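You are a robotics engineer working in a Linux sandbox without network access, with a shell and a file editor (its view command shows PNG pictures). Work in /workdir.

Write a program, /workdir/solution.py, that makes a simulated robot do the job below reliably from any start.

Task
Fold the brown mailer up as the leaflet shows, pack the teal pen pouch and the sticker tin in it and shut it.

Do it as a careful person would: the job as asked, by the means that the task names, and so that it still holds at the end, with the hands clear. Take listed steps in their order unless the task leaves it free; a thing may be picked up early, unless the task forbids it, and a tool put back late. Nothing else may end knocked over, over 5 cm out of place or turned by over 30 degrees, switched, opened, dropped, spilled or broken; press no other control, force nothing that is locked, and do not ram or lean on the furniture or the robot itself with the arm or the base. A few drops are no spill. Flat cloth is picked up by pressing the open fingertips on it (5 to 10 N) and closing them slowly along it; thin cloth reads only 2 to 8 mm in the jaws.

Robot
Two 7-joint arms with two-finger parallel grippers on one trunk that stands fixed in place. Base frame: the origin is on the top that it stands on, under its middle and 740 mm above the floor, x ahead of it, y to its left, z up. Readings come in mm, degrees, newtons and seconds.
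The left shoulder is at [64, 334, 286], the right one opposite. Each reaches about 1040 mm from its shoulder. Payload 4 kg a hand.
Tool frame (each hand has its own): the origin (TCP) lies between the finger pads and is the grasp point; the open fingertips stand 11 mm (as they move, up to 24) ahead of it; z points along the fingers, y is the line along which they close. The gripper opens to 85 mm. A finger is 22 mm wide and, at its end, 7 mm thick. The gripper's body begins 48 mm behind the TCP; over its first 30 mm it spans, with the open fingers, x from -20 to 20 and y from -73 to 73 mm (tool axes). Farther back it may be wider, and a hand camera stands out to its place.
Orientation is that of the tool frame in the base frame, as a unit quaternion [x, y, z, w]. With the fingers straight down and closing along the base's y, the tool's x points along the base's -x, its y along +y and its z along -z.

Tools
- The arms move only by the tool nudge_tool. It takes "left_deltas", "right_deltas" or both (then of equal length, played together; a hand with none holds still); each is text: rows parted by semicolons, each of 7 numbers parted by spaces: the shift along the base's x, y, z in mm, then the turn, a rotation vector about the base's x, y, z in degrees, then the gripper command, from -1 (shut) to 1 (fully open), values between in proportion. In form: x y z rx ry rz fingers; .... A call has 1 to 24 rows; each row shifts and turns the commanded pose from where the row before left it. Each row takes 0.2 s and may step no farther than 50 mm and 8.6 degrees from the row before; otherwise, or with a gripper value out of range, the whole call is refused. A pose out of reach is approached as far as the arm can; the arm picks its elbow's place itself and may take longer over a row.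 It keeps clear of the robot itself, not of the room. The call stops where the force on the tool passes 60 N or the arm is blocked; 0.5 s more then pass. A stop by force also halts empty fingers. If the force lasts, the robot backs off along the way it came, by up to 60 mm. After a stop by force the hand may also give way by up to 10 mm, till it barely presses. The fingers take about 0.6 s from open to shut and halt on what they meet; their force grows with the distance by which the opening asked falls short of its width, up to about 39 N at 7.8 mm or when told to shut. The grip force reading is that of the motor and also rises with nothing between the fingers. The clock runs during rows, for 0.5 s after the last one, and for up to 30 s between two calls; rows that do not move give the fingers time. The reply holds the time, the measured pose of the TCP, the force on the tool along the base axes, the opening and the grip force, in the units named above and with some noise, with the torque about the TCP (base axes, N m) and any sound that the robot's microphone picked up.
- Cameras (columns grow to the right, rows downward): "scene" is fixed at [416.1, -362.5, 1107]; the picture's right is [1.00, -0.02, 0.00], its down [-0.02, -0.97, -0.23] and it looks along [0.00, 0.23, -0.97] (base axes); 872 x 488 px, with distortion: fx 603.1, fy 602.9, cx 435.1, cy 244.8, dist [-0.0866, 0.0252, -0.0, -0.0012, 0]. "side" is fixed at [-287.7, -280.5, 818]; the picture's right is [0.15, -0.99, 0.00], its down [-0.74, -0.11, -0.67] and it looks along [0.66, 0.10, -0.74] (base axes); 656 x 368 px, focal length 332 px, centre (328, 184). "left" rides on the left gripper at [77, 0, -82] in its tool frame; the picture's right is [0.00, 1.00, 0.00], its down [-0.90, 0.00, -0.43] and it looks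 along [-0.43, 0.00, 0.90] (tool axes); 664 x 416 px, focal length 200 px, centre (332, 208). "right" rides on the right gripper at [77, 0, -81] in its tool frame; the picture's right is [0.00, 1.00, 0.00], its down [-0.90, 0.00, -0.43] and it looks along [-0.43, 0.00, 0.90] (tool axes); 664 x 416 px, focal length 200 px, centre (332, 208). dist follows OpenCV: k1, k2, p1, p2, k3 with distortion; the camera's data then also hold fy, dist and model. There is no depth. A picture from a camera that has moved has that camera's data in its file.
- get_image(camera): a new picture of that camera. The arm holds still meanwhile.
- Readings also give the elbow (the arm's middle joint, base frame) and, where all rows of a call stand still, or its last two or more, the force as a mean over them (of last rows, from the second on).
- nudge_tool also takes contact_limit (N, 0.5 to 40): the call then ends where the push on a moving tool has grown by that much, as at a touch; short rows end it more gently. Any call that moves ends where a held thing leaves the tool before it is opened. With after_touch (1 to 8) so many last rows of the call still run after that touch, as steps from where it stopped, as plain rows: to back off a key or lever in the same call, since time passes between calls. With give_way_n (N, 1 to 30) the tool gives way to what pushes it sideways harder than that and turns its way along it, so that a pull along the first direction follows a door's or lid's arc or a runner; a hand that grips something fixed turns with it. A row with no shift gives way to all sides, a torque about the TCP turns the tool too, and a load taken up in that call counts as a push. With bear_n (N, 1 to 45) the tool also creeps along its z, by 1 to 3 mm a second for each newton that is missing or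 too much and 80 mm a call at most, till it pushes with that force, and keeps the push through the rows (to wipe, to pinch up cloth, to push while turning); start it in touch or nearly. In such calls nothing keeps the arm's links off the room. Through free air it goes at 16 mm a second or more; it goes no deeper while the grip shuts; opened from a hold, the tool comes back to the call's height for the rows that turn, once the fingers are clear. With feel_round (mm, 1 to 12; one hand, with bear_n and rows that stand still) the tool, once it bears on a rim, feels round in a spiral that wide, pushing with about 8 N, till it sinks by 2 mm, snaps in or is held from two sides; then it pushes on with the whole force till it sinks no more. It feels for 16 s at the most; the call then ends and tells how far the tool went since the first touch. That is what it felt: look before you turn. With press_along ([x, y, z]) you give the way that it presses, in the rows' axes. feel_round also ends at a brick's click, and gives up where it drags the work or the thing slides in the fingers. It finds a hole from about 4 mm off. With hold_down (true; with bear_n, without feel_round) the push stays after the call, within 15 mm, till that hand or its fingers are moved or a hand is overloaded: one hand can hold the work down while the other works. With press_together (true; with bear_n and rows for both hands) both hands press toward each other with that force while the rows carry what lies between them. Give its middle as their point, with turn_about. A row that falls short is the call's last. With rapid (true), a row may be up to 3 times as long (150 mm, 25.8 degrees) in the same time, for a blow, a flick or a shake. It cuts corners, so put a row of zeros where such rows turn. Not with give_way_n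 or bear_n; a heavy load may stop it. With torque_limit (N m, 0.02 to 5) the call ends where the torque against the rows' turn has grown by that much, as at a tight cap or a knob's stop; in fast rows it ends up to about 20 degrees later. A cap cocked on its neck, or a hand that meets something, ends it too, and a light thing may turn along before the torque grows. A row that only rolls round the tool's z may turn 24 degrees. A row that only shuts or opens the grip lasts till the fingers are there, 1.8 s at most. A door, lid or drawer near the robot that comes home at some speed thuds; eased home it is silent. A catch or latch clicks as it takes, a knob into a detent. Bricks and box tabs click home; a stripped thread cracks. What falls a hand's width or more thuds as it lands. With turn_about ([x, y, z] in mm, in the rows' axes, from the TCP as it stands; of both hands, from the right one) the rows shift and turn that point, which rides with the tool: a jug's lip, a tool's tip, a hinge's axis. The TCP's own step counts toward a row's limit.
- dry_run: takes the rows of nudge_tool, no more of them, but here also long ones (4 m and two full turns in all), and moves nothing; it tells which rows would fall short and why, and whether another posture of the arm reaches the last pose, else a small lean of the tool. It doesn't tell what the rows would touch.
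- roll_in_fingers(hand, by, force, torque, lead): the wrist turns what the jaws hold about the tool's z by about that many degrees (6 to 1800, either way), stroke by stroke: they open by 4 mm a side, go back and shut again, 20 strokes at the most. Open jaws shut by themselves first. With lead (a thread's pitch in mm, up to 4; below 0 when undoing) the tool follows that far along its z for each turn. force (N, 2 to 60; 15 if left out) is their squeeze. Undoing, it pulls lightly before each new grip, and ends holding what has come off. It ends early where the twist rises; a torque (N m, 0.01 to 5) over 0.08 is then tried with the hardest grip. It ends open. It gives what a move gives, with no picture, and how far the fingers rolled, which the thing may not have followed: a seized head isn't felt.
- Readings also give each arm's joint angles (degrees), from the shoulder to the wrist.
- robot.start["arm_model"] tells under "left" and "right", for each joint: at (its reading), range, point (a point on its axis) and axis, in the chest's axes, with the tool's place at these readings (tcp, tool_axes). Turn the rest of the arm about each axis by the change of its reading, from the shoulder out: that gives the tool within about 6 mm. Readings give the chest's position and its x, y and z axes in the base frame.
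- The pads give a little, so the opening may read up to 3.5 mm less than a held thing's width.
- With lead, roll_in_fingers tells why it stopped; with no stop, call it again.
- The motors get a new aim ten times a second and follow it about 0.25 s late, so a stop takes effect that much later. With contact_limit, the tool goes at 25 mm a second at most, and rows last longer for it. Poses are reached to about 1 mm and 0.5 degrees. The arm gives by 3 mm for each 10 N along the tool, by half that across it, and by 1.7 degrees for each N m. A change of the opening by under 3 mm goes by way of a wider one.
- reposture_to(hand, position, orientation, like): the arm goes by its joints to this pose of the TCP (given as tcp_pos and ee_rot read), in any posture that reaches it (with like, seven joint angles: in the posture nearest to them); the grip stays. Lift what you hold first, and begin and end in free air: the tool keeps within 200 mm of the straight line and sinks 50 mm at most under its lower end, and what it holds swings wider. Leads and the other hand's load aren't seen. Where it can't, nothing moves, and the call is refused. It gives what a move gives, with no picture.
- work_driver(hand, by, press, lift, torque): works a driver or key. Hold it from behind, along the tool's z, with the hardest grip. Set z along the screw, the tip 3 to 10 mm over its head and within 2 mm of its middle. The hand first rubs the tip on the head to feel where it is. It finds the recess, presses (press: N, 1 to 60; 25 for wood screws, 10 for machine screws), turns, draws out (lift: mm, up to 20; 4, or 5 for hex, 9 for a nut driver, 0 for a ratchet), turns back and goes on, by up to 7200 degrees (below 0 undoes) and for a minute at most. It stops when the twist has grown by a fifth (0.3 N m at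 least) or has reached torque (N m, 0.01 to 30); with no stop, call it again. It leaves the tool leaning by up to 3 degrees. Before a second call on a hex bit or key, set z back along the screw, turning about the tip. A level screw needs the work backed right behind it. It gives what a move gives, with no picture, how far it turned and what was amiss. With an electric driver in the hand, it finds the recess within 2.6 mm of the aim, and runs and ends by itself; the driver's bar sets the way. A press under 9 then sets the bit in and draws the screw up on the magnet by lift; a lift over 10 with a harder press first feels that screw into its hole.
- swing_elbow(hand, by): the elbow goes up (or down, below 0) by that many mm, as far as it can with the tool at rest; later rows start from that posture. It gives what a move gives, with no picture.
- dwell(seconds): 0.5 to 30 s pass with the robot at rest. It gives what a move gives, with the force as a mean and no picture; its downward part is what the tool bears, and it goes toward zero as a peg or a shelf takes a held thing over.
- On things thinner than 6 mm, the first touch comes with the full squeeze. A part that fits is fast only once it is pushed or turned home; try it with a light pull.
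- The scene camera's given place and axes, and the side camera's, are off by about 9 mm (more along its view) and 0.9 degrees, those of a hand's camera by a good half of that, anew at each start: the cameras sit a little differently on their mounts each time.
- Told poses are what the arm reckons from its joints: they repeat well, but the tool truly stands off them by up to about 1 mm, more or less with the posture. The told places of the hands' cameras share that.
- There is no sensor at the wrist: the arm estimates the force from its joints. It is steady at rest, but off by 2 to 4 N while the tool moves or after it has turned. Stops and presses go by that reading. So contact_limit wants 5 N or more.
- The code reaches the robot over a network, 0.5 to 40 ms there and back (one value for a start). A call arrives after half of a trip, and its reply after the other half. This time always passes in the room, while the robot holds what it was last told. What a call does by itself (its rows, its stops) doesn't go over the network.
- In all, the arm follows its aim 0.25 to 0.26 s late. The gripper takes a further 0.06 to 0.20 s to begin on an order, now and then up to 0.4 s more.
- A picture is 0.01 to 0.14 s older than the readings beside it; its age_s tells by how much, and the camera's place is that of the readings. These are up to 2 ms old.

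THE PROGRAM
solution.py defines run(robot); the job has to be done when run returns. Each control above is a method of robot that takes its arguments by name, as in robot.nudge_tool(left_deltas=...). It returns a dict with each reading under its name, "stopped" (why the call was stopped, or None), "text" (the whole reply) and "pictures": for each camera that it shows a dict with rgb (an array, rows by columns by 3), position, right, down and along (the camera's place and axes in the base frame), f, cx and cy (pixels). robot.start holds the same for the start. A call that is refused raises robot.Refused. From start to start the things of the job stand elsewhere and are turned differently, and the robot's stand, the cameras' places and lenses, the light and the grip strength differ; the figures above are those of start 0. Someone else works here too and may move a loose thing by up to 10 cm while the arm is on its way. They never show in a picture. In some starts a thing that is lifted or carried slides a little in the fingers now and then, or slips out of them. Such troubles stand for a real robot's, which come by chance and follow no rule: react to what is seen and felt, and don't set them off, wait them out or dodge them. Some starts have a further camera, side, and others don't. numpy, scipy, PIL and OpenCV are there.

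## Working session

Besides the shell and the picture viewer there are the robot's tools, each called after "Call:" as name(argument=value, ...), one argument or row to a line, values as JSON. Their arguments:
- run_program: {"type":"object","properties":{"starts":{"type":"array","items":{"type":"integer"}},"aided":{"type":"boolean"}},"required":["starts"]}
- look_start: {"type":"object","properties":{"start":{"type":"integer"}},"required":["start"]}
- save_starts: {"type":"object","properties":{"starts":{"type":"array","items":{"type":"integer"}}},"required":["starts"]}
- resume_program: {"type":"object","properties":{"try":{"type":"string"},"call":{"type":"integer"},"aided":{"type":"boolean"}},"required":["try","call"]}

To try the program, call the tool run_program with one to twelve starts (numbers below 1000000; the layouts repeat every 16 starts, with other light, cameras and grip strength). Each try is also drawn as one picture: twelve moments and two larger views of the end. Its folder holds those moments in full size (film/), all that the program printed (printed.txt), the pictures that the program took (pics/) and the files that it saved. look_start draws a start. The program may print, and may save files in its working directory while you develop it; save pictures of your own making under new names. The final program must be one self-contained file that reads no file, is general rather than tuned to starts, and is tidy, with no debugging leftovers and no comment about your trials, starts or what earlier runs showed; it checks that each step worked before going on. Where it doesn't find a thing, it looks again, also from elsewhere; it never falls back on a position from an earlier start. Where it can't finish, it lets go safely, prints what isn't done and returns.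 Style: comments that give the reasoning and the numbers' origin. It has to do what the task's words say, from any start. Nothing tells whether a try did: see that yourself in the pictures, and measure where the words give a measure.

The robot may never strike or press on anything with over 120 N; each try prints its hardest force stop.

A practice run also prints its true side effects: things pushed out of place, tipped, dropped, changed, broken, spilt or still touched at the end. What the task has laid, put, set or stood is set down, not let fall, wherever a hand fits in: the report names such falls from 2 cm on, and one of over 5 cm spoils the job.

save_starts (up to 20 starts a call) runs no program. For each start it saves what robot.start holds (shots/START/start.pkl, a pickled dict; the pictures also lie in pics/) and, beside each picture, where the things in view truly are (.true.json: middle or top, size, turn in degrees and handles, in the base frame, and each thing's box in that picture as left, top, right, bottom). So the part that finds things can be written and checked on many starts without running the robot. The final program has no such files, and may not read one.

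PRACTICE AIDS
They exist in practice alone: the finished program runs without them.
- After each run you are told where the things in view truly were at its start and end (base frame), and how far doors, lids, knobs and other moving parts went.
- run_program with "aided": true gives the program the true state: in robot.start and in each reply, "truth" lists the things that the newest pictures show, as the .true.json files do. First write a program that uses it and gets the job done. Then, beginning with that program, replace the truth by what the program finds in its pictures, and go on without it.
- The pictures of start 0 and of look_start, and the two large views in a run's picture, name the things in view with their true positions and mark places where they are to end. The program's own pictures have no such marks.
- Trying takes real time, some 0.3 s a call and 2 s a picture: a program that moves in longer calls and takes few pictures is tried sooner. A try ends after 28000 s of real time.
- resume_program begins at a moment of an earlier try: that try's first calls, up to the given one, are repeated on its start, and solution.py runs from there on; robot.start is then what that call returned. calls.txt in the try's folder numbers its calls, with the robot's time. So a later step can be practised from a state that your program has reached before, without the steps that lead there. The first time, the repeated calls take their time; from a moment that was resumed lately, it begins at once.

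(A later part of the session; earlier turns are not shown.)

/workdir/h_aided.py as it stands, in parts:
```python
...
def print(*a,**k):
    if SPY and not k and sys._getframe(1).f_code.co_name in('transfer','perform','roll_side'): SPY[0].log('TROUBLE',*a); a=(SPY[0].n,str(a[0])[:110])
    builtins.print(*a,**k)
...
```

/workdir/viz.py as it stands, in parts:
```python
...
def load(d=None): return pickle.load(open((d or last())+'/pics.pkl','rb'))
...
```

```bash
cd /workdir && cat src/40_vision.py src/45_track.py
```

```text
# ---------------------------------------------------------------------------- seeing

CAMERAS = ("scene", "left", "right")


def ball_chain(start, end, radius):
    """Balls (x, y, z, radius) that cover a rod."""
    count = int(norm(end - start) / radius) + 2
    return np.c_[np.linspace(start, end, count), np.full(count, radius)]


# The robot's own fixed parts: the arms' columns, the trunk's foot, bracket, pole and head.
TRUNK = np.vstack([ball_chain(SHOULDER[s] * (1, 1, 0), SHOULDER[s], 50) for s in SIDES]
                  + [ball_chain(vec(0, 0, 30), vec(0, 0, 110), 50),
                     ball_chain(vec(20, 0, 130), vec(-80, 0, 130), 42),
                     ball_chain(vec(-10, 0, 130), vec(-165, 0, 760), 24), [(-140, 0, 870, 70)]])


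class View:
    """One picture with its camera, and which of its pixels are not hidden by the robot.

    Card and table top differ little in brightness, but card is redder. `red` is a mix of the
    log colour ratios in which the wood's grain cancels; it is 0 for the table, about 1 for
    flat card, up to 4 for card in shade and more for the floor. `warm` is 1 for the table and
    near 0 for anything grey."""

    def __init__(self, camera, picture, robot_balls, table_colour=None):
        self.camera = camera
        self.told = np.array(picture["position"], float)
        self.axes = np.array([picture[k] for k in ("right", "down", "along")], float)
        self.focal = vec(picture["f"], picture.get("fy", picture["f"]))
        self.centre = vec(picture["cx"], picture["cy"])
        self.dist = np.array(picture.get("dist", np.zeros(5)), float)
        self.error = np.zeros(6)  # how the camera sits off its told pose: shift, then turn

        logs = np.log(cv2.GaussianBlur(np.float32(picture["rgb"]), (0, 0), 0.7) + 4)
        red_green, green_blue = logs[..., 0] - logs[..., 1], logs[..., 1] - logs[..., 2]
        red = 32 * red_green - 13 * green_blue
        self.light = logs[..., 1]
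        self.free = self.not_behind(robot_balls)
        overexposed = logs[..., 0] > np.log(254)
        if table_colour is None:
            table_colour = self.commonest_colour(np.dstack([red, green_blue, self.light]),
                                                 self.free * ~overexposed)
        self.table_colour = table_colour
        self.warm = 1 + (green_blue - table_colour[1]) / 0.24
        self.red = red - table_colour[0]
        self.red[overexposed & (self.warm > 0.6) & (self.red < 0.35)] = 0.35  # card or table
        self.light = self.light - table_colour[2]

    def commonest_colour(self, colours, usable):
        """The table's colour under this camera's cast. Wood and card are the commonest yellowish
        sight around the robot's feet, and of all that looks like them most is wood."""
        def alike(a, b):
            return (abs(a - b) < (2.5, 0.08, 0.6)).all(-1)

        pixels = self.project(grid(np.arange(-200, 500, 25), np.arange(-500, 501, 25), [0]))
        column, row = pixels[self.sample(usable, pixels) > 0.99].astype(int).T
        near = colours[row, column] if len(row) else colours[usable > 0.99][::300]
        yellowish = np.exp(-((near[:, 1] - 0.29) / 0.13) ** 2)
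        rough = near[np.argmax(alike(near, near[:, None]).sum(1) * yellowish)]
        return np.percentile(colours[alike(colours, rough) & (usable > 0)], 40, axis=0)

    def not_behind(self, balls):
        height, width = self.light.shape
        pixels = grid(np.arange(1.5, height, 4), np.arange(1.5, width, 4))[:, ::-1]
        flat = cv2.undistortPoints(((pixels - self.centre) / self.focal)[:, None], np.eye(3),
                                   self.dist)[:, 0]
        rays = unit(np.c_[flat, np.ones(len(flat))]) @ self.axes
        to_ball, radius = balls[:, :3] - self.told, balls[:, 3] + 3
        tangent = norm(to_ball) ** 2 - radius ** 2
        hit = rays @ to_ball[tangent > 0].T > np.sqrt(tangent[tangent > 0])
        return cv2.resize(np.float32(~hit.any(1)).reshape(-1, len(np.arange(1.5, width, 4))),
                          (width, height))

    @property
    def position(self):
        return self.told + self.error[:3] @ self.axes

    def project(self, points):
        """Pixels of points in the base frame; far outside the picture if behind the camera."""
        seen = (points - self.position) @ (self.axes.T @ rot(self.error[3:], norm(self.error[3:])))
        flat = np.clip(seen[..., :2] / np.maximum(seen[..., 2:], 1e-3), -3, 3)
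        if self.dist.any():
            k1, k2, p1, p2, k3 = self.dist
            r2 = np.minimum(norm(flat)[..., None] ** 2, 2.5)
            skew = vec(p2, p1)
            flat = flat * (1 + r2 * (k1 + r2 * (k2 + r2 * k3)) + 2 * (flat @ skew)[..., None])
            flat += r2 * skew
        return flat * self.focal + self.centre

    @staticmethod
    def sample(image, pixels):
        return ndimage.map_coordinates(image, np.moveaxis(pixels[..., ::-1], -1, 0), order=1)

    def wood(self):
        """Table top or flat card."""
        return (abs(self.warm - 1.1) < 0.65) & (abs(self.red - 0.3) < 1.7)

    def card(self):
        return self.wood() * np.clip(self.red + 0.1, 0, 1)

    def floor(self):
        return (self.warm > 1.9) | (self.red > 3)

    def paper(self):
        return (self.warm < 0.6) * np.clip((self.light + 0.8) / 0.7, 0, 1)

    def teal(self):
        return self.red < -8

    def tin(self):
        """Grey, and better still black: the tin's rim and its label."""
        return (self.warm < 0.6) * ~self.teal() * np.clip(0.4 - self.light, 0.2, 1)

    def lone(self):
        """Things are small patches in the wood; the robot, the leaflet and the walls are large."""
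        patches, _ = ndimage.label(~self.wood())
        return np.where(np.bincount(patches.ravel())[patches] < 4000, 1, 0.4)


def evidence_map(views, evidence, xs, ys, z):
    """The mean of evidence(view), over the views that see them, for a level grid of points."""
    points = grid(xs, ys, [z])
    total, seen = 0, 0.3
    for view in views:
        pixels = view.project(points)
        free = view.sample(view.free, pixels)
        total = total + free * view.sample(np.float32(evidence(view)), pixels)
        seen = seen + free
    return np.float32(total / seen).reshape(len(xs), len(ys))


def locate(views, is_thing, inside, outside, middle, reach, cell, yaws, allowed=None):
    """The place (x, y, yaw) within `reach` of `middle` where the points `inside` look most like
    a thing and the points `outside` least, and how well they do (1 at best, 0 by chance)."""
    points = np.vstack([inside, outside])
    weights = np.r_[np.full(len(inside), 0.5 / len(inside)),
                    np.full(len(outside), -0.5 / len(outside))]
    half = int(norm(points[:, :2]).max() / cell) + 2
    xs, ys = (m + np.arange(-reach - half * cell, reach + half * cell, cell) for m in middle[:2])
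    maps = {z: evidence_map(views, lambda view: 2.0 * is_thing(view) - 1, xs, ys, z)
            for z in np.unique(points[:, 2])}
    spots = grid(xs, ys, [0]).reshape(len(xs), len(ys), 3)
    mask = (norm(spots[..., :2] - middle[:2]) < reach) & (allowed(spots) if allowed else True)
    best = -2, None
    for yaw in yaws:
        cells = np.round(placed(points, (0, 0, yaw))[:, :2] / cell).astype(int) + half
        score = 0
        for z, level in maps.items():
            kernel = np.zeros((2 * half + 1, 2 * half + 1), np.float32)
            np.add.at(kernel, tuple(cells[points[:, 2] == z].T), weights[points[:, 2] == z])
            score = score + cv2.filter2D(level, -1, kernel, borderType=cv2.BORDER_CONSTANT)
        score = np.where(mask, cv2.GaussianBlur(score, (0, 0), 1), -1)
        i, j = np.unravel_index(score.argmax(), score.shape)
        if score[i, j] > best[0]:
            best = score[i, j], vec(xs[i], ys[j], yaw)
    return best[::-1]


def find_blank(views, middle=(350, 0), reach=700, yaws=range(-180, 180, 3)):
    """Roughly where the flat blank lies: card inside its outline, none in a band around it."""
    points = grid(np.arange(-270, 271, 6), np.arange(-150, 296, 6), [HALF_CARD])
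    column, row = (points[:, :2].astype(int) + 300).T
    gap = ndimage.distance_transform_edt(LABELS < 0)[row, column]
    return locate(views, View.card, points[gap == 0], points[(gap > 4) & (gap < 30)],
                  middle, reach, 5, yaws)


# The leaflet's stand: half its size, where its face meets the table, and how far back the
# face goes for each mm of height.
LEAFLET_HALF, LEAFLET_FRONT, LEAFLET_SLOPE = vec(210, 97, 133), -90, 0.51


def find_leaflet(views, on_table):
    """Where the leaflet stands: white along the border of its face and not just beyond."""
    def face(across, heights):
        across, height = grid(across, heights).T
        return np.c_[across, LEAFLET_FRONT + LEAFLET_SLOPE * height, np.maximum(height, 10)]

    across, heights = np.arange(-195, 196, 15), (10, 70, 130, 190, 255)
    inside = np.vstack([face(across, (10, 255)), face((-198, -185, 185, 198), heights)])
    outside = np.vstack([face(across, (-40, 285)), face((-240, -225, 225, 240), heights)])
    return locate(views, View.paper, inside, outside, (200, 0), 900, 8, np.arange(-180, 180, 4),
                  lambda points: on_table(points) > 110)


def find_table(views):
    """The table's four edges as (outward direction, distance from the origin, is it a wall).
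    The top is the rectangle that holds the most wood and the least else. An edge counts as a
    wall unless the floor shows right behind it."""
    steps = np.arange(-1300, 1300, 8)
    points = grid(steps, steps)
    wood = evidence_map(views, lambda v: 1.5 * v.wood() - 0.5 - 4 * v.floor(),
                        steps, steps, 0).ravel()
    floor = evidence_map(views, lambda v: v.floor() - 0.4, steps, steps, 0).ravel()
    wood /= 1 + (norm(points) / 800) ** 4  # far off, doors and shelves pass for wood
    points, wood, floor = points[wood != 0], wood[wood != 0], floor[wood != 0]

    def rectangle(angle):
        outward = np.array([(cos(angle + 90 * k), sin(angle + 90 * k)) for k in range(4)])
        distance, limit, wall = outward @ points.T, np.full(4, 300.0), [True] * 4
        for k in (0, 2, 1, 3) * 2:
            lane = (distance[k - 1] < limit[k - 1]) & (distance[k - 3] < limit[k - 3])
            lane &= distance[k] >= 0
            limit[k] = np.bincount(distance[k, lane].astype(int), wood[lane], 1).cumsum().argmax() + 4
            wall[k] = floor[lane & (abs(distance[k] - limit[k] - 90) < 70)].sum() <= 0
        return wood[(distance.T < limit).all(1)].sum(), list(zip(outward, limit, wall))

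    rough = max(range(-45, 45, 5), key=lambda angle: rectangle(angle)[0])
    return max(map(rectangle, range(rough - 3, rough + 4)), key=lambda found: found[0])[1]


class Thing(namedtuple("Thing", "name width length corner height looks symmetry leans")):
    """A flat thing with rounded corners. In its own frame x runs across it and y along it."""

    def outline(self, grow, z):
        """Points around it, `grow` outside its rim."""
        core = vec(self.width, self.length, 0) / 2 - self.corner * vec(1, 1, 0)
        angles = np.arange(5, 360, 10)
        outward = np.c_[cos(angles), sin(angles), 0 * angles]
        radius = self.corner + grow
        flanks = grid((-core[0] - radius, core[0] + radius), np.arange(-core[1], core[1], 6), [0])
        return np.vstack([np.sign(outward) * core + radius * outward, flanks]) + z * Z

    def balls(self):
        """Balls (x, y, z, radius) that cover it."""
        end = (self.length - self.width) / 2 * Y
        return ball_chain(self.height / 2 * Z - end, self.height / 2 * Z + end, self.width / 2)

    def find(self, views, allowed, middle=(300, 0), reach=900, ground=0):
        """Its place and score (see `locate`), if it lies at the height `ground`."""
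        def looks(view):
            return self.looks(view) * (view.lone() if reach > 200 else 1)

        top = ground + self.height - 2
        inside = np.vstack([self.outline(grow, top) for grow in (-2, -5, -8, -11)])
        outside = np.vstack([self.outline(grow, top) for grow in (3, 6, 10, 14)])
        place, _ = locate(views, looks, inside, outside, middle, reach, 4,
                          range(0, self.symmetry, 10), allowed)
        return locate(views, looks, inside, outside, place, 15, 1, place[2] + np.arange(-7, 8))

    def turned_like(self, place, other):
        """The same place, counted with the yaw that is nearest to the other's."""
        return place - Z * self.symmetry * round((place[2] - other[2]) / self.symmetry)


POUCH = Thing("pen pouch", 52, 135, 18, 22, View.teal, 180, (-12, 0, 12))
TIN = Thing("sticker tin", 50, 50, 25, 17, View.tin, 10, (0, 12, 25))


# ---------------------------------------------------------------------------- measuring the box

EDGE_IS_CREASE = EDGE_NEXT == np.array(
    [NAMES.index(panel.parent) if panel.parent else -2 for panel in PANELS.values()])[EDGE_PANEL]
EDGE_IS_CUT = ~EDGE_IS_CREASE & np.array(
    [beyond < 0 or PANELS[NAMES[beyond]].parent != NAMES[own]
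     for own, beyond in zip(EDGE_PANEL, EDGE_NEXT)])


def carried_by(name):
    """The numbers of a panel and of all that hang on it."""
    children = [child for child in NAMES if PANELS[child].parent == name]
    return sum(map(carried_by, children), [NAMES.index(name)])


class Outline:
    """The edges of the box that a view should show: where, and which way is out of the card."""

    def __init__(self, view, place, folds, panels=None):
        R, t = panel_frames(folds)
        bent = np.array([abs(folds[name]) > 25 for name in NAMES])[EDGE_PANEL]
        buried = [NAMES.index(ear) for s in SIDES for ear in side_creases(s)[3:] if folds["inner", s] > 80]
        wanted = (EDGE_IS_CUT | EDGE_IS_CREASE & bent) & ~np.isin(EDGE_PANEL, buried)
        index = np.flatnonzero(wanted if panels is None else wanted & np.isin(EDGE_PANEL, panels))
        own, points = EDGE_PANEL[index], box_edges(folds)[index]
        camera = local(view.position, place)
        outward, face = np.einsum("nij,nj->ni", R[own], EDGE_OUT[index]), R[own, :, 2]
        across = unit(np.cross(np.cross(face, outward), points - camera))
        across *= np.sign((across * outward).sum(1))[:, None]
        # Of the two corners of a cut edge, the outer one in the picture bounds the card.
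        corner = HALF_CARD * face * np.sign((face * across).sum(1))[:, None]
        points = points + corner

        # Follow each line of sight in each panel's flat frame to see whether the panel is in it.
        start = np.einsum("pji,pj->pi", R, camera - t)[:, None]
        sight = (points + across - camera) @ R
        part = (HALF_CARD - start[..., 2]) / (sight[..., 2] + 1e-9)
        numbers = np.arange(len(NAMES))[:, None]
        hidden = (panel_at(start + part[..., None] * sight) == numbers) & (numbers != own)
        hidden &= (part > 0) & (part < 1 - 4 / norm(sight))

        pixels = view.project(placed(points, place))
        shown = ~hidden.any(0) & (view.sample(view.free, pixels) > 0.99)
        self.view, self.index, self.corner = view, index[shown], corner[shown]
        self.pixels = pixels[shown]
        self.normal = unit(view.project(placed(points + across, place)) - pixels)[shown]
        along = view.project(placed(points + np.cross(face, outward), place)) - pixels
        self.along = unit(along[shown])
        self.normal = unit(self.normal - self.along * (self.normal * self.along).sum(1)[:, None])
        # Creases are rounded, and edges seen end on fill few pixels: both count for less.
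        self.weight = np.where(EDGE_IS_CUT[self.index], 1, 0.5) * np.minimum(norm(along[shown]) * 2, 1)

    def offsets(self, edges, place):
        """How many pixels outward the edges move if the box or the camera is changed."""
        pixels = self.view.project(placed(edges[self.index] + self.corner, place))
        return ((pixels - self.pixels) * self.normal).sum(1)

    def match(self, sigma):
        """For each edge, the offset of the nearest step in the picture that has card on its
        inner side, and how well (0 to 1) that step agrees within about `sigma` pixels."""
        view = self.view
        steps = np.arange(-np.ceil(2.5 * sigma) - 4, np.ceil(2.5 * sigma) + 5)
        pixels = (self.pixels[:, None, None] + steps[:, None, None] * self.normal[:, None, None]
                  + vec(-3, -1.5, 0, 1.5, 3)[:, None] * self.along[:, None, None])
        red, light, free = (view.sample(c, pixels).mean(2) for c in (view.red, view.light, view.free))
        red_step, light_step = (3.4 * ndimage.gaussian_filter1d(c, 0.8, order=1, mode="nearest")
                                for c in (red, light))
        # Colour is noisy in the dark; the wood's grain stays under a step of 0.2 in brightness.
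        strength = np.hypot(red_step * np.exp(np.minimum(light, 0)), light_step / 0.3)
        before, peak, after = strength[:, 2:-4], strength[:, 3:-3], strength[:, 4:-2]
        tallest = ndimage.maximum_filter1d(strength, 5)[:, 3:-3]
        where = steps[3:-3] + np.clip((after - before) / (4 * peak - 2 * (before + after) + 1e-6), -1, 1)
        vote = (peak >= tallest) * np.clip(2.5 * peak - 0.75, 0, 1) * (free[:, :-6] * free[:, 6:] > 0.9)
        vote *= np.clip(2 * np.maximum(red[:, 1:-5], red[:, 2:-4]), 0, 1)
        vote *= np.exp(-0.5 * (where / sigma) ** 2)
        best = np.arange(len(vote)), vote.argmax(1)
        return where[best], vote[best]


def agreement(views, place, folds, panels=None, sigma=1.5):
    """How many of the expected edges the pictures bear out, and how many are expected."""
    outlines = [Outline(view, place, folds, panels) for view in views]
    return (sum(outline.match(sigma)[1] @ outline.weight for outline in outlines),
            sum(outline.weight.sum() for outline in outlines))


class Mounts:
    """How each camera sits off its told pose (see View.error), and how surely that is known.
    The first spreads are those of the robot's description; the flat blank is the test chart."""

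    def __init__(self):
        self.errors = np.zeros(6 * len(CAMERAS))
        self.certainty = np.diag(np.kron((2, 1, 1), (3, 3, 6, 0.3, 0.3, 0.3)) ** -2.0)

    def aim_scene(self, views, place):
        """From a metre away, the scene camera's error shifts the blank too far for `fit_box` to
        find its edges. So the camera is first turned until it shows the blank at `place`."""
        own = [view for view in views if view.camera == "scene"]
        shown, score = find_blank(own, place, 80, place[2:])
        if score > 0.25:
            sights = [unit(vec(x, y, 0) - own[0].told) for x, y, _ in (shown, place)]
            self.errors[3:6] = np.degrees(own[0].axes @ np.cross(*sights))

    def apply(self, views):
        for view in views:
            view.error = self.errors.reshape(-1, 6)[CAMERAS.index(view.camera)]


def fit_box(views, place, folds, free=(), mounts=None, sigmas=(4, 3, 2, 1.4, 1, 1)):
    """Least squares on the edges for the box's place and the creases `free`; `mounts`, if
    given, are improved along with them. The edges are sought ever more narrowly."""
    first = 3 + len(free)
    prior = state = np.r_[place, [folds[name] for name in free], mounts.errors if mounts else []]
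    certainty = np.diag(np.r_[20, 20, np.full(len(state) - 2, 6.0)] ** -2)
    if mounts:
        certainty[first:, first:] = mounts.certainty

    def unpack(values):
        if mounts:
            mounts.errors = values[first:]
            mounts.apply(views)
        return values[:3], {**folds, **dict(zip(free, values[3:first]))}

    for sigma in sigmas:
        outlines = [Outline(view, *unpack(state)) for view in views]
        miss, vote = map(np.concatenate, zip(*(outline.match(sigma) for outline in outlines)))
        weight = vote * np.concatenate([outline.weight for outline in outlines])
        slopes = []
        for nudge in 0.1 * np.eye(len(state)):
            nudged_place, nudged_folds = unpack(state + nudge)
            edges = box_edges(nudged_folds)
            slopes.append(np.concatenate([o.offsets(edges, nudged_place) for o in outlines]))
        slopes = np.array(slopes) / 0.1
        total = slopes * weight @ slopes.T + certainty
        state = state + np.linalg.solve(total, slopes * weight @ miss + certainty @ (prior - state))
    if mounts:
        mounts.certainty = np.linalg.inv(np.linalg.inv(total)[first:, first:])
    return unpack(state)


def scan_crease(views, place, folds, name, angles):
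    """The one of `angles` at which the pictures best bear out a panel's edges."""
    def support(angle):
        found, expected = agreement(views, place, {**folds, name: angle}, carried_by(name), 2.5)
        return found - 0.35 * expected - 0.02 * abs(angle - folds[name])

    return float(max(angles, key=support))


def likely_places(views, place, folds, reach, turn, count):
    """A few places within `reach` and `turn` of `place` where the box's edges fall on steps of
    the right direction in the pictures."""
    shifts = np.arange(-reach, reach + 1, 4)
    axes = place[0] + shifts, place[1] + shifts, place[2] + np.arange(-turn, turn + 1, 2)
    places = grid(*axes)
    score = np.zeros(len(places))
    for view in views:
        outline = Outline(view, place, folds)
        slopes = [np.array(np.gradient(cv2.GaussianBlur(c, (0, 0), 1.2))) * 4.2 * scale for c, scale
                  in ((view.red, np.exp(np.minimum(view.light, 0))), (view.light, 1 / 0.3))]
        direction = np.round(atan2(*outline.normal.T[::-1]) / 30) % 6
        points = box_edges(folds)[outline.index] + outline.corner
        for k in range(6):
            strength = np.hypot(*(sin(30 * k) * down + cos(30 * k) * right for down, right in slopes))
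            steps = np.float32(np.clip(2.5 * strength - 1, 0, 1) * np.clip(4 * view.red, 0, 1))
            steps = cv2.GaussianBlur(steps, (0, 0), 1.5) - 0.7 * cv2.GaussianBlur(steps, (0, 0), 10)
            steps *= view.free
            for point, weight in zip(points[direction == k][::2], outline.weight[direction == k][::2]):
                score += weight * view.sample(steps, view.project(placed([point], places)[:, 0]))
    peaks = ndimage.maximum_filter(score.reshape(list(map(len, axes))), 5).ravel() == score
    return places[peaks][np.argsort(-score[peaks])[:count]]


def crease_limits(locked):
    """The least and greatest angle of each crease. A locked side leaves the walls little play."""
    limits = dict.fromkeys(NAMES, (-26, 122))
    for side in locked:
        limits.update(dict.fromkeys(side_creases(side), (90, 90)), front=(84, 90), back=(84, 90))
    return limits


def track_box(views, place, guesses, limits, unsure, reach, mounts):
    """The box's place and creases, and the share of its edges that the pictures bear out (0.5 to
    0.8 if right, under 0.4 by chance). The creases are near those of one of the `guesses`, except
    that `unsure` ones may be anywhere within their `limits`. If the box is not at `place` it is
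    sought within `reach`. Each clear sight of it also improves the `mounts`."""
    def fitted(start, folds, sigmas=(7, 5, 3.5, 2.5, 1.7, 1.2, 1), improve=None):
        free = [name for name in NAMES if (name in unsure or abs(folds[name]) > 4) and np.ptp(limits[name])]
        end, folds = fit_box(views, start, folds, free, improve, sigmas)
        folds = {name: float(np.clip(folds[name], *limits[name])) for name in NAMES}
        found, expected = agreement(views, end, folds)
        return end, folds, found / (expected + 20)

    states = [fitted(place, folds) for folds in guesses]
    if max(share for _, _, share in states) < 0.53:
        states += [fitted(start, folds) for folds in guesses
                   for start in likely_places(views, place, folds, reach, 32, 4)]
    place, folds, share = max(states, key=lambda state: state[2])
    for name in unsure:
        folds[name] = scan_crease(views, place, folds, name, span(limits[name][0] - 2, limits[name][1], 2))
    return fitted(place, folds, (4, 2.5, 1.7, 1.2, 1), mounts if share > 0.45 else None)
```

```bash
cd /workdir && W=150 ./lg 060 414 495 545; cat h_aided.py
```

```text
495 720s travel>go_to l[134 56 204] F[-0 -2 1] w70 r*[-105 -59 218] F[-0 -1 -2] w40
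496 721s place_elbow>reposture reposture_to l[134 55 204] F[0 -2 2] w70 r[-105 -59 218] F[-0 -0 -2] w40
497 723s place_elbow>reposture reposture_to l[134 55 204] F[0 -3 2] w70 r[-105 -59 218] F[0 -0 -2] w40
498 724s place_elbow>reposture reposture_to l[134 55 204] F[0 -3 2] w70 r[-105 -59 218] F[0 -0 -2] w40
499 725s place_elbow>reposture reposture_to l[134 55 204] F[0 -3 1] w70 r[-105 -59 218] F[-0 1 -2] w40
500 726s place_elbow>reposture reposture_to l[134 55 204] F[0 -3 2] w70 r[-106 -59 218] F[-0 0 -2] w40
501 727s place_elbow>reposture reposture_to l[134 55 204] F[0 -3 2] w70 r[-106 -59 218] F[-0 0 -2] w40
502 728s place_elbow>reposture reposture_to l[134 55 204] F[0 -2 2] w70 r[-106 -59 218] F[0 -0 -2] w40
503 731s travel>go_to l[134 55 204] F[0 -2 2] w70 r*[-134 56 204] F[-1 -1 -2] w70
504 731s place_elbow>reposture reposture_to l[134 55 204] F[0 -2 2] w70 r[-134 56 204] F[-1 -1 -2] w70
505 732s place_elbow>reposture reposture_to l[134 55 204] F[0 -2 2] w70 r[-134 56 204] F[-1 -2 -2] w70
506 733s place_elbow>reposture reposture_to l[134 55 204] F[-0 -2 2] w70 r[-134 56 204] F[-1 -1 -3] w70
507 734s place_elbow>reposture reposture_to l[134 55 204] F[0 -2 2] w70 r[-134 56 204] F[-1 -1 -2] w70
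508 735s place_elbow>reposture reposture_to l[134 55 204] F[0 -2 2] w70 r[-134 56 204] F[-1 -1 -2] w70
509 736s place_elbow>reposture reposture_to l[134 56 204] F[0 -2 2] w70 r[-134 56 204] F[-1 -1 -1] w70
LOOK 53 [ 288 -159   90] moved 2 err [0.3 0.1 0.5] 
513 738s fold_wings>pinch l*[123 56 144] F[-1 -3 1] w70 r*[-124 56 144] F[-0 -1 0] w70
514 739s fold_wings>pinch l*[122 56 136] F[-0 -2 1] w3 r*[-122 56 136] F[-1 -1 0] w3
515 740s place_elbow>reposture reposture_to l[122 56 136] F[0 -3 1] w3 r[-122 56 136] F[-1 -1 0] w3
516 741s place_elbow>reposture reposture_to l[122 56 136] F[0 -2 1] w3 r[-122 56 136] F[-1 -1 0] w3
517 742s place_elbow>reposture reposture_to l[122 56 136] F[0 -2 1] w3 r[-122 56 136] F[-1 -0 0] w3
518 744s perform>fold_wings l*[103 29 137] F[0 -4 2] w3 r*[-103 30 137] F[-3 0 -1] w3
519 745s place_elbow>reposture reposture_to l[103 29 138] F[0 -4 2] w3 r[-103 30 138] F[-3 0 -1] w3
520 746s place_elbow>reposture reposture_to l[103 29 137] F[-0 -3 2] w3 r[-103 30 137] F[-3 -0 -1] w3
521 748s place_elbow>reposture reposture_to l[103 29 137] F[-1 -4 2] w3 r[-103 30 137] F[-3 -0 -2] w3
522 750s perform>fold_wings l*[82 26 137] F[0 -5 3] w3 r*[-82 27 138] F[-3 -0 -4] w3
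523 750s place_elbow>reposture reposture_to l[82 26 137] F[1 -5 2] w3 r[-82 27 138] F[-4 -0 -3] w3
524 752s place_elbow>reposture reposture_to l[82 26 137] F[0 -5 2] w3 r[-82 27 138] F[-4 -0 -2] w3
525 753s perform>fold_wings l*[82 14 131] F[-0 -3 4] w3 r*[-82 15 131] F[-2 1 -2] w3
526 753s place_elbow>reposture reposture_to l[82 14 131] F[-1 -4 4] w3 r[-82 15 131] F[-2 1 -2] w3
527 754s place_elbow>reposture reposture_to l[82 14 131] F[-0 -4 4] w3 r[-82 15 131] F[-1 -0 -2] w3
528 755s perform>fold_wings l*[82 3 122] F[-2 -4 5] w3 r*[-82 4 122] F[-1 0 1] w3
529 756s place_elbow>reposture reposture_to l[82 3 122] F[-1 -4 5] w3 r[-82 3 122] F[-1 -1 1] w3
530 757s perform>fold_wings l*[82 0 119] F[1 -4 4] w3 r*[-83 -1 120] F[-1 -0 -0] w3 | stopped: stopped in row 2 (right hand): the arm was blocked (upp
TROUBLE fold the wings in: stopped in row 2 (right hand): the arm was blocked (upper arm on something outside); the commanded pose is now the measured
531 758s place_elbow>reposture reposture_to l[82 -0 119] F[1 -3 6] w3 r[-83 -1 119] F[-1 0 -3] w3
532 759s recover>let_go l*[82 -1 118] F[1 -4 3] w27 r*[-83 -1 120] F[-2 1 -3] w27
533 760s place_elbow>reposture reposture_to l[82 -1 119] F[1 -4 3] w27 r[-83 -1 120] F[-2 1 -3] w27
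534 761s recover>let_go l*[81 -18 145] F[1 -6 6] w27 r*[-81 -17 144] F[-1 0 -2] w27 | stopped: stopped in row 2 (right hand): the arm was blocked (upp
TROUBLE fold the wings in: stopped in row 2 (right hand): the arm was blocked (upper arm on something outside); the commanded pose is now the measured
535 762s place_elbow>reposture reposture_to l[81 -16 142] F[1 -4 3] w27 r[-81 -17 144] F[-1 0 -2] w27
536 763s recover>let_go l*[81 -18 145] F[1 -4 3] w51 r*[-81 -18 147] F[-0 0 -2] w51
537 764s place_elbow>reposture reposture_to l[81 -18 145] F[0 -4 3] w51 r[-81 -18 147] F[-1 0 -2] w51
538 765s recover>let_go l*[80 -37 175] F[1 -5 3] w51 r*[-79 -36 176] F[-1 -0 -3] w51 | stopped: stopped in row 2 (right hand): the arm was blocked (up
TROUBLE fold the wings in: stopped in row 2 (right hand): the arm was blocked (upper arm on something outside); the commanded pose is now the measured
539 766s place_elbow>reposture reposture_to l[79 -36 174] F[1 -5 3] w51 r[-79 -36 176] F[-1 0 -3] w51
540 767s recover>let_go l*[79 -40 179] F[1 -4 3] w75 r*[-79 -39 181] F[-0 0 -3] w75
541 768s place_elbow>reposture reposture_to l[79 -40 179] F[1 -5 3] w75 r[-79 -39 181] F[-0 0 -3] w75
542 768s recover>let_go l*[78 -63 217] F[-0 -3 4] w75 r*[-74 -60 220] F[-2 -0 -1] w75 | stopped: stopped in row 2 (right hand): the arm was blocked (u
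TROUBLE fold the wings in: stopped in row 2 (right hand): the arm was blocked (upper arm on something outside); the commanded pose is now the measured
543 769s place_elbow>reposture reposture_to l[78 -62 216] F[-1 -3 3] w75 r[-73 -59 220] F[-2 -0 -2] w75
544 770s recover>let_go l*[79 -64 219] F[-1 -3 3] w85 r*[-73 -61 223] F[-1 -0 -2] w85
545 771s recover>let_go l*[78 -102 279] F[4 -5 4] w84 r*[-72 -96 284] F[-4 -0 -3] w84


import sys,pickle,time,traceback
sys.path.insert(0,'/workdir')
np.set_printoptions(precision=1,suppress=True,linewidth=190)
TN={'front':'front wall','back':'back wall','lid':'lid','tuck':'tuck flap'}
for s_,n_ in ((1,'right'),(-1,'left')):
    for a_,b_ in {'front ear':'front ear','back ear':'back ear','wing':'lid wing','outer':'outer wall','top':'wall top','inner':'inner wall'}.items(): TN[a_,s_]=n_+' '+b_
REF={'back wall':(0,56.6),'front wall':(0,-56.6),'left outer wall':(-98.3,0),'right outer wall':(98.3,0)}
def short(n): return n if isinstance(n,str) else ''.join(w[0] for w in n[0].split())+'+-'[n[1]<0]
def true_place(T):
    t=T['brown mailer']
    A=np.array([(0,0)]+[REF[k] for k in REF if k in T])@[1,1j]; B=np.array([t['centre'][:2]]+[T[k]['pivot'][:2] for k in REF if k in T])@[1,1j]
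    r=((B-B.mean())*np.conj(A-A.mean())).sum()+3300*np.exp(1j*np.radians(t['yaw'])); r/=abs(r); c=B.mean()-r*A.mean(); return np.array([c.real,c.imag,np.degrees(np.angle(r))])
class Spy:
    "logs calls and collects truth"
    def __init__(s,robot): s.r=robot; s.start=robot.start; s.Refused=robot.Refused; s.T={}; s.n=0; s.f=open('log.txt','w'); s.g=open('joints.txt','w'); s.job=None; s.pics={}; SPY.append(s)
    def __getattr__(s,name):
        def call(**kw):
            r=getattr(s.r,name)(**kw); s.n+=1
            if name=='get_image':
                for t in r.get('truth',[]): s.T[t['name'].replace('brown mailer ','')]=t
                p=dict(r['pictures'][kw['camera']]); p['rgb']=cv2.imencode('.png',p['rgb'],[cv2.IMWRITE_PNG_COMPRESSION,1])[1]; s.pics[kw['camera']]=p
            else:
                fr=[f for f in traceback.extract_stack()[:-1] if f.name not in('move','send','work','run','call','wait')and 'solution' in f.filename]
                line='%d %.0fs %s'%(s.n,r['clock'],'>'.join(f.name for f in fr[-2:])+(' '+name if name!='nudge_tool' else ''))
                pl=s.job.place if s.job.place is not None else np.zeros(3)
                for sd,h in ARM.items():
                    R=Rotation.from_quat(r[h+'_ee_rot']).as_matrix(); p=np.array(r[h+'_tcp_pos'])+R[:,2]*tip_length(min(85,r[h+'_width']))
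                    line+=' %s%s[%.0f %.0f %.0f] F[%.0f %.0f %.0f] w%.0f'%(h[0],'*' if h+'_deltas' in kw else '',*local(p,pl),*(np.array(r[h+'_wrist_force'])@rot(Z,pl[2])),r[h+'_width'])
                print(s.n,fr[-1].name if fr else '-',*[x for h in ARM.values() for k in ('tcp_pos','ee_rot','elbow','joint angles') for x in r[h+'_'+k]],file=s.g,flush=True)
                for k,v in r.items():
                    if v and not(k in('text','clock','truth','pictures') or k.startswith(('left_','right_','chest')) or 'joints allow' in k or 'so far' in k): line+=' | %s: %s'%(k[:40],str(v)[:110])
                s.log(line)
            return r
        return call
    def log(s,*a): print(*a,file=s.f,flush=True)
class Dev(Job):
    looks=0
    def look(self):
        self.robot.T={}; views=Job.look(self); self.looks+=1
        rec=dict(pictures=dict(self.robot.pics),reply={k:v for k,v in self.arms.reply.items() if k not in('pictures','truth')},T=self.robot.T,place=self.place,folds=dict(self.folds),errors=self.mounts.errors,colours=self.colours,n=self.robot.n,
                 by='>'.join(f.name for f in traceback.extract_stack()[-4:-1]),stage=self.todo[0].name if self.todo else 'end')
        pickle.dump(rec,open('look%02d.pkl'%self.looks,'wb')); return views
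    def measure(self,*a,**k):
        before=self.place
        try: Job.measure(self,*a,**k)
        finally:
            T=self.robot.T; tf={k:T[n]['now'] for k,n in TN.items() if n in T}; last=getattr(self,'last',FLAT); self.last={**last,**tf}; t=T.get('brown mailer')
            self.robot.log('LOOK',self.looks,self.place.round().astype(int),'moved %.0f'%apart(self.place,before),*(['err',self.place-true_place(T)]+['tilt',t['tilt'],t['centre'][2]]*(t['tilt']>0 or t['centre'][2]>2) if t else []),
              ' '.join('%s=%.0f(%.0f)'%(short(k),tf[k],self.folds[k]) for k in tf if abs(tf[k]-last[k])>2.5 or abs(tf[k]-self.folds[k])>8) if T else ' '.join('%s=(%.0f)'%(short(k),self.folds[k]) for k in (a[0] if a else ())))
    def sight(self,thing,how):
        place=self.things[thing]; got=how(self,thing); t=self.robot.T.get({POUCH:'teal pen pouch',TIN:'sticker tin'}[thing]); p=self.things[thing]
        if not got or norm((p-place)[:2])>8 or t and (t['tilt']>2 or norm(p[:2]-t['centre'][:2])>6): self.robot.log('SIGHT',self.looks,thing.name,got,'expected',place,'seen',p,'true',t and (t['centre'],t['yaw'],t['tilt']))
        return got
    def spot(self,thing): return self.sight(thing,Job.spot)
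    def search(self,thing): return self.sight(thing,Job.search)
    def take_stock(self,views):
        s=Job.take_stock(self,views); self.robot.log('STOCK %.2f'%s,self.place,*self.things.values()); return s
    def prepare(self):
        st=self.todo[0]; self.robot.log('=====',st.name); self.tries=getattr(self,'tries',[])+[st.name]
        if self.tries.count(st.name)>3: raise SystemError('third try')
        pickle.dump((self.robot.n,{k:v for k,v in vars(self).items() if k in('colours','place','folds')},vars(self.room),vars(self.mounts),{t.name:p for t,p in self.things.items()},[t.name for t in self.packed],len(self.todo)),open('state%03d.pkl'%self.robot.n,'wb'))
        return Job.prepare(self)
    def plan(self):
        p=Job.plan(self); self.robot.log('PLAN',' '.join('%+d'%s+(str(q.astype(int)) if i==0 or apart(q,p[i-1][2])>0 else '') for i,(_,s,q) in enumerate(p))); return p
    def transfer(self,thing,h):
        self.robot.log('TRANSFER',thing.name[-5:],'%.1f'%h.cost,h.side,'y%.0f lean%.0f'%(h.grasp.p[1],atan2(h.grasp.R[1,2],-h.grasp.R[2,2])),h.source.astype(int),h.target.astype(int)); Job.transfer(self,thing,h)
import builtins
SPY=[]
def print(*a,**k):
    if SPY and not k and sys._getframe(1).f_code.co_name in('transfer','perform','roll_side'): SPY[0].log('TROUBLE',*a); a=(SPY[0].n,str(a[0])[:110])
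    builtins.print(*a,**k)
def run(robot):
    spy=Spy(robot); job=spy.job=Dev(spy)
    try: job.work(); print('DONE',job.arms.reply['clock'])
    except Exception as e: print('FAIL',job.todo[0].name,spy.n,repr(e)); spy.log(traceback.format_exc())
```

```bash
cd /workdir && awk '$1>=500 && $1<=545 {printf "%s %s | tcp %s %s %s | elbow %s %s %s | q %s %s %s %s %s %s %s\n",$1,$2,$20,$21,$22,$27,$28,$29,$30,$31,$32,$33,$34,$35,$36}' runs/060_start414/joints.txt; grep -n "PLAN\|STOCK\|=====" runs/060_start414/log.txt | cut -c1-200; python3 -c "
import pickle,glob
f=sorted(glob.glob('runs/060_start414/state*.pkl'))[0]
s=pickle.load(open(f,'rb')); print(s[2])"; cat fake.py; cat fk
```

```text
500 reposture | tcp 347.1 -267.9 240.2 | elbow 74.1 -284.0 703.9 | q 87.7 5.5 89.9 119.8 -13.7 60.9 -38.9
501 reposture | tcp 346.8 -267.8 240.2 | elbow 73.9 -265.0 701.9 | q 88.3 8.0 93.0 119.9 -16.5 61.9 -35.2
502 reposture | tcp 347.1 -268.0 240.2 | elbow 75.0 -251.0 698.8 | q 88.1 10.0 94.7 119.9 -18.5 62.8 -32.4
503 go_to | tcp 231.6 -297.4 219.2 | elbow 37.2 -143.0 663.1 | q 102.0 25.9 138.9 137.0 -25.5 71.5 -28.5
504 reposture | tcp 231.6 -297.3 219.2 | elbow 37.2 -143.0 663.1 | q 102.0 25.9 138.9 137.0 -25.5 71.5 -28.5
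505 reposture | tcp 231.6 -297.4 219.2 | elbow 28.1 -158.0 669.0 | q 106.1 24.0 140.5 137.0 -24.3 69.9 -31.5
506 reposture | tcp 231.7 -297.3 219.2 | elbow 18.2 -173.1 674.1 | q 110.9 22.1 142.7 136.9 -23.0 68.3 -34.8
507 reposture | tcp 231.7 -297.3 219.2 | elbow 7.1 -191.9 680.1 | q 117.6 19.9 146.3 136.9 -21.2 66.4 -38.8
508 reposture | tcp 231.7 -297.2 219.2 | elbow -1.1 -209.8 684.9 | q 124.3 18.1 150.4 136.8 -19.5 64.9 -42.5
509 reposture | tcp 231.7 -297.2 219.2 | elbow -11.9 -236.0 690.0 | q 136.0 15.8 158.2 136.6 -16.7 62.8 -47.9
513 pinch | tcp 233.0 -286.1 160.0 | elbow 36.0 -281.1 703.1 | q 134.4 6.6 148.4 145.0 -18.6 44.6 -51.2
514 pinch | tcp 232.8 -286.2 159.8 | elbow 35.0 -279.9 703.1 | q 134.3 6.8 148.6 145.1 -18.8 44.5 -51.0
515 reposture | tcp 232.8 -286.2 159.8 | elbow 35.0 -279.9 703.1 | q 134.3 6.8 148.6 145.1 -18.8 44.6 -51.0
516 reposture | tcp 232.8 -286.3 159.8 | elbow 35.0 -279.9 703.1 | q 134.3 6.8 148.6 145.1 -18.8 44.6 -51.0
517 reposture | tcp 232.8 -286.3 159.8 | elbow 35.0 -279.9 703.1 | q 134.3 6.8 148.6 145.1 -18.8 44.6 -51.0
518 fold_wings | tcp 261.9 -264.4 161.3 | elbow 99.1 -338.1 705.1 | q 144.7 -5.6 136.5 135.2 -1.6 47.1 -33.0
519 reposture | tcp 262.0 -264.4 161.4 | elbow 100.0 -342.1 704.9 | q 140.4 -5.9 131.6 135.3 -1.0 46.9 -34.0
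520 reposture | tcp 262.0 -264.4 161.3 | elbow 99.0 -334.1 705.0 | q 148.1 -5.3 140.4 135.1 -2.3 47.1 -32.0
521 reposture | tcp 261.9 -264.3 161.3 | elbow 96.8 -326.2 705.0 | q 159.0 -4.9 152.5 134.9 -3.7 47.3 -29.8
522 fold_wings | tcp 265.3 -240.7 161.4 | elbow 131.0 -349.8 699.9 | q 151.9 -10.5 128.7 132.0 8.6 49.5 -21.0
523 reposture | tcp 265.4 -241.1 161.4 | elbow 131.0 -349.8 699.9 | q 151.9 -10.5 128.8 132.0 8.6 49.5 -20.9
524 reposture | tcp 265.6 -241.0 161.4 | elbow 126.1 -338.9 702.0 | q 157.7 -9.4 136.1 131.8 6.7 49.4 -18.1
525 fold_wings | tcp 281.3 -240.7 153.8 | elbow 214.1 -377.0 675.0 | q 157.3 -23.0 133.1 123.2 12.8 58.7 -24.2
526 reposture | tcp 281.3 -240.6 153.9 | elbow 213.1 -377.1 675.1 | q 157.3 -22.9 133.0 123.3 12.7 58.7 -24.2
527 reposture | tcp 281.2 -240.6 153.9 | elbow 204.0 -356.0 681.0 | q 163.3 -20.7 141.7 123.1 9.2 58.1 -19.1
528 fold_wings | tcp 296.6 -240.7 143.6 | elbow 282.0 -387.0 639.0 | q 161.5 -33.5 137.6 114.3 13.6 67.8 -23.4
529 reposture | tcp 296.7 -240.8 143.5 | elbow 277.9 -379.1 643.1 | q 163.2 -32.6 140.5 114.2 12.1 67.5 -21.5
530 fold_wings | tcp 302.9 -241.6 140.1 | elbow 302.9 -386.0 625.0 | q 163.1 -36.8 139.6 110.8 13.3 71.2 -23.3
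531 reposture | tcp 302.7 -241.4 140.0 | elbow 300.0 -377.0 629.0 | q 164.8 -35.9 142.6 110.7 11.8 70.9 -21.2
532 let_go | tcp 302.7 -241.6 140.1 | elbow 299.1 -376.9 629.0 | q 164.8 -35.9 142.6 110.7 11.8 71.0 -21.3
533 reposture | tcp 302.7 -241.6 140.1 | elbow 299.1 -376.9 629.0 | q 164.8 -35.9 142.6 110.7 11.8 70.9 -21.3
534 let_go | tcp 318.1 -239.6 164.6 | elbow 294.1 -387.1 631.0 | q 162.4 -35.5 138.2 106.7 12.6 76.3 -22.8
535 reposture | tcp 318.0 -239.8 164.3 | elbow 290.1 -374.9 635.1 | q 164.8 -34.3 142.2 106.6 10.8 76.0 -20.3
536 let_go | tcp 318.0 -239.8 164.3 | elbow 290.1 -374.9 635.1 | q 164.8 -34.4 142.1 106.6 10.8 76.0 -20.3
537 reposture | tcp 318.0 -239.8 164.3 | elbow 290.1 -374.9 635.1 | q 164.8 -34.4 142.1 106.6 10.8 76.0 -20.3
538 let_go | tcp 335.0 -237.4 193.4 | elbow 286.8 -387.0 635.8 | q 161.9 -34.2 136.5 101.8 12.1 82.1 -22.3
539 reposture | tcp 334.9 -237.3 193.3 | elbow 282.0 -375.9 640.0 | q 164.1 -33.1 140.4 101.6 10.4 81.8 -20.0
540 let_go | tcp 334.9 -237.3 193.3 | elbow 282.0 -375.9 640.0 | q 164.1 -33.1 140.4 101.6 10.4 81.8 -20.1
541 reposture | tcp 334.9 -237.3 193.3 | elbow 282.0 -375.9 640.0 | q 164.1 -33.1 140.4 101.6 10.4 81.8 -20.1
542 let_go | tcp 355.7 -231.7 232.7 | elbow 280.8 -388.1 640.0 | q 161.4 -33.4 133.3 94.8 12.2 89.6 -22.8
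543 reposture | tcp 355.3 -231.5 232.6 | elbow 275.9 -376.0 644.0 | q 163.6 -32.2 137.5 94.7 10.5 89.2 -20.6
544 let_go | tcp 355.3 -231.5 232.6 | elbow 275.9 -376.0 644.0 | q 163.6 -32.2 137.4 94.7 10.5 89.2 -20.6
545 let_go | tcp 390.0 -230.2 293.4 | elbow 285.0 -382.0 637.9 | q 162.9 -33.8 132.7 81.3 11.8 102.1 -22.3
4:STOCK 0.42 [137.8 159.4 129.3] [ 70. 543. 164.] [  36. -136.    0.]
5:===== fold the front wall
6:PLAN +1[180   0 130] +1[336 -80 100] -1 +1[312 -60 120] +1 +1[ 300 -120   90] -1[252  20 110] +1 +1 -1 +1[ 288 -160   90] -1
94:===== fold the left back ear
95:PLAN +1[336 -80 100] -1 +1[312 -60 120] +1 +1[ 300 -120   90] -1[252  20 110] +1 +1 -1 +1[ 288 -160   90] -1
127:===== fold the right back ear
128:PLAN -1[335 -79 100] +1[312 -60 120] +1 +1[ 300 -120   90] -1[252  20 110] +1 +1 -1 +1[ 288 -160   90] -1
148:===== fold the front ears
149:PLAN +1[312 -60 120] +1 +1[ 300 -120   90] -1[252  20 110] +1 +1 -1 +1[ 288 -160   90] -1
175:===== raise the back wall
176:PLAN +1[313 -60 119] +1[ 300 -120   90] -1[252  20 110] +1 +1 -1 +1[ 288 -160   90] -1
253:===== fold the left side
254:PLAN +1[ 300 -120   90] -1[252  20 110] +1 +1 -1 +1[ 288 -160   90] -1
311:===== pack the pen pouch
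312:PLAN +1[288 -60  80] +1 +1 +1[ 288 -160   90] -1
348:===== pack the sticker tin
349:PLAN +1[284 -59  80] +1 +1[ 288 -160   90] -1
373:===== crease the tuck flap
374:PLAN +1[284 -58  80] +1[ 288 -160   90] -1
393:===== fold the wings in
394:PLAN +1[ 288 -160   90] -1
477:===== fold the wings in
478:PLAN +1[ 288 -160   90] -1
{'edges': [(array([1., 0.]), np.float64(752.0), np.True_), (array([6.123234e-17, 1.000000e+00]), np.float64(832.0), np.False_), (array([-1.0000000e+00,  1.2246468e-16]), np.float64(96.0), np.False_), (array([-1.8369702e-16, -1.0000000e+00]), np.float64(448.0), np.True_)], 'leaflet': array([452., 196., -72.])}
"kinematic fake robot: checks the logic of the planner offline"
from data import *
from sol import *
import sol,time,sys
def parts(room,sd,pose):
    log=[]; sq=sol.squeeze; sol.squeeze=lambda m,w:(log.append((m,sq(m,w))),sq(m,w))[1]; room.strain(sd,*hand_shape(pose)); sol.squeeze=sq
    return ' '.join('%s%.0f'%(n,m) for n,(m,c) in zip('near far bend straight roll trunk other gap elbow'.split(),log) if c>.2)
import kin
def follow(sd,q,pose):
    k=kin.K[ARM[sd]]
    for part in (.25,.33,.5,1,1):
        t,S,P,A=k.fk(q); e=np.r_[(pose.p-t)/300,Rotation.from_matrix(pose.R@S.T).as_rotvec()]; J=np.r_[np.cross(A,t-P).T/300,A.T]
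        q=q+part*np.degrees(J.T@np.linalg.solve(J@J.T+1e-5*np.eye(6),e))
    return q
def elbow_of(sd,q): return kin.K[ARM[sd]].fk(q)[2][3]
def swing(sd,q,pose,by):
    k=kin.K[ARM[sd]]; z0=elbow_of(sd,q)[2]
    for _ in range(80):
        t,S,P,A=k.fk(q); n=np.linalg.svd(np.r_[np.cross(A,t-P).T/300,A.T])[2][-1]
        c=max((q+2*n,q-2*n),key=lambda c:elbow_of(sd,c)[2])
        if elbow_of(sd,c)[2]<=P[3][2]+.01 or P[3][2]>z0+by: break
        q=follow(sd,c,pose)
    return q
REC=[]
class Fake:
    Refused=KeyError; least=3
    def swing_elbow(s,hand,by):
        sd=1 if hand=='left' else -1; s.q[sd]=swing(sd,s.q[sd],s.P[sd],by); s.swings+=1; return s.reply()
    def reposture_to(s,hand,position,orientation,like):
        sd=1 if hand=='left' else -1
        if like[1]!=10:
            s.swings+=1; s.t+=1; d=norm(kin.K[hand].fk((s.q[sd]+like)/2)[0]-s.P[sd].p); s.q[sd]=follow(sd,np.array(like),s.P[sd]); import traceback; k='swing '+[f.name for f in traceback.extract_stack()[:-3] if f.name not in('move','mind_walls')][-1]; s.worst[k]=s.worst.get(k,0)+1; s.worst['dev']=max(s.worst.get('dev',0),round(d,1)); return s.reply()
        s.q[sd]=swing(sd,kin.K[hand].best(hand,s.P[sd].p,s.P[sd].R)[0],s.P[sd],500); print(' REPOSTURE',sd,end=''); return s.reply()
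    def __init__(s):
        s.P={sd:tip(380,sd*260,390,cam=0,w=85) for sd in SIDES}; s.swings=0; s.q={sd:swing(sd,kin.K[h].best(h,s.P[sd].p,s.P[sd].R)[0],s.P[sd],500) for sd,h in ARM.items()}; s.t=0; s.job=None; s.start=s.reply(); s.worst={}; s.why={}
    def reply(s):
        r=dict(stopped=None,clock=s.t,heard='click',arm_model=kin.M,**{'chest position':[0,0,285.8]})
        for sd,h in ARM.items():
            p=s.P[sd]; r.update({h+'_tcp_pos':p.p,h+'_ee_rot':Rotation.from_matrix(p.R).as_quat(),h+'_width':max(p.w,s.least),h+'_elbow':elbow_of(sd,s.q[sd]),h+'_wrist_force':0*Z,h+'_joint angles':s.q[sd]})
        return r
    def dwell(s,seconds): s.t+=seconds; return s.reply()
    def nudge_tool(s,**kw):
        import traceback; who='>'.join([f.name for f in traceback.extract_stack()[:-1] if f.name not in('move','send','work','go','<module>')][-3:])
        rows={sd:[list(map(float,l.split())) for l in kw[h+'_deltas'].split(';')] for sd,h in ARM.items() if h+'_deltas' in kw}
        for rr in zip(*rows.values()):
            for sd,r in zip(rows,rr):
                r=np.array(r); assert norm(r[:3])<=50 and norm(r[3:6])<=8.6; p=s.P[sd]; s.P[sd]=Pose(p.p+r[:3],rot(r[3:6],norm(r[3:6]))@p.R,(r[6]+1)*42.5)
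                s.q[sd]=follow(sd,s.q[sd],s.P[sd]); el=elbow_of(sd,s.q[sd]); g=s.job.room.wall_gap(el); REC.append((sd,who,s.P[sd],el,s.q[sd],g))
                m=kin.K[ARM[sd]].margin(s.q[sd])
                if m<min(-4,s.worst.get('LIMIT '+who,0)): s.worst['LIMIT '+who]=round(m); s.why['LIMIT '+who]=(sd,s.q[sd].astype(int).tolist())
                if g<min(105,s.worst.get('WALL '+who,999)): s.worst['WALL '+who]=round(g); s.why['WALL '+who]=(sd,round(s.job.room.wall_gap(upright_elbow(sd,s.P[sd].drawn(HAND).p))))
                st=s.job.room.strain(sd,*hand_shape(s.P[sd]))
                if st>max(.7,s.worst.get('strain '+who,0)): s.worst['strain '+who]=round(st,1); s.why['strain '+who]=(sd,s.P[sd].p.astype(int).tolist(),parts(s.job.room,sd,s.P[sd]))
            a,b=(arm_balls(sd,s.P[sd]) for sd in SIDES); g=least_gap(a[:,:3],a[:,3],b); s.t+=.2
            if g<0: s.worst['gap '+who]=min(round(g),s.worst.get('gap '+who,0))
        s.t+=.5; return s.reply()
class J(Job):
    def survey(s): pass
    def measure(s,unsure=(),guesses=({},),reach=0): s.folds.update(guesses[0])
    def spot(s,thing): return True
    def look(s): pass
    def listen(s): return 2
    def transfer(s,thing,h):
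        print('  T',thing.name[-5:],'%.1f'%h.cost,h.side,'y%.0f lean%.0f'%(h.grasp.p[1],atan2(h.grasp.R[1,2],-h.grasp.R[2,2])),h.source.astype(int),h.target.astype(int),end=''); s.robot.least=thing.width; Job.transfer(s,thing,h); s.robot.least=3
    def best_hold(s,path): hold,path=Job.best_hold(s,path); print('  S',len(s.todo),*['%+d%s>%s'%(k,*[v[1].at(p).p[:2].astype(int) for p in path[[0,-1]]]) for k,v in hold.items() if len(hold)>1],path[-1].astype(int),end=''); return hold,path
R=pickle.load(open('rooms2.pkl','rb'))
for i in map(int,sys.argv[1:]):
    t=time.time(); f=Fake(); j=f.job=J(f); T=truth(i); j.room=R[i][0]; j.arms.wall_gap=j.room.wall_gap; j.place=T['box']; j.things={POUCH:T['pouch'],TIN:T['tin']}; print('==',i,end='')
    try: j.work()
    except Trouble as e: print('TROUBLE',e)
    pickle.dump(REC,open('/tmp/rec%d.pkl'%i,'wb')); REC.clear()
    print('\n   %.0fs sim, %.0fs cpu, %d swings'%(f.t,time.time()-t,f.swings),{k:(float(v),*f.why.get(k,())) for k,v in f.worst.items() if not -4<v<0})
#!/bin/bash
# fk A B : offline planner on two lists of layouts
(python3 fake.py $1 > /tmp/f1 & python3 fake.py $2 > /tmp/f2; wait; cat /tmp/f1 /tmp/f2 | sed 's/  */ /g; s/\[ /[/g; s/ T [a-z ]* \([0-9.]*\)[^]]*][^]]*]/ T\1/g; s/[+-]1\[[^]]*]>\[[^]]*] //g' | tr -d '\n' | sed 's/==/\n/g'); echo
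```

```bash
cd /workdir && ls runs/060_start414 | grep -v pkl; ls runs/060_start414/film
```

```text
calls.txt
film
film.png
joints.txt
log.txt
pics
printed.txt
solution.py
00_0s.png
01_92s.png
02_201s.png
03_304s.png
04_442s.png
05_539s.png
06_609s.png
07_664s.png
08_677s.png
09_712s.png
10_807s.png
11_843s.png
```

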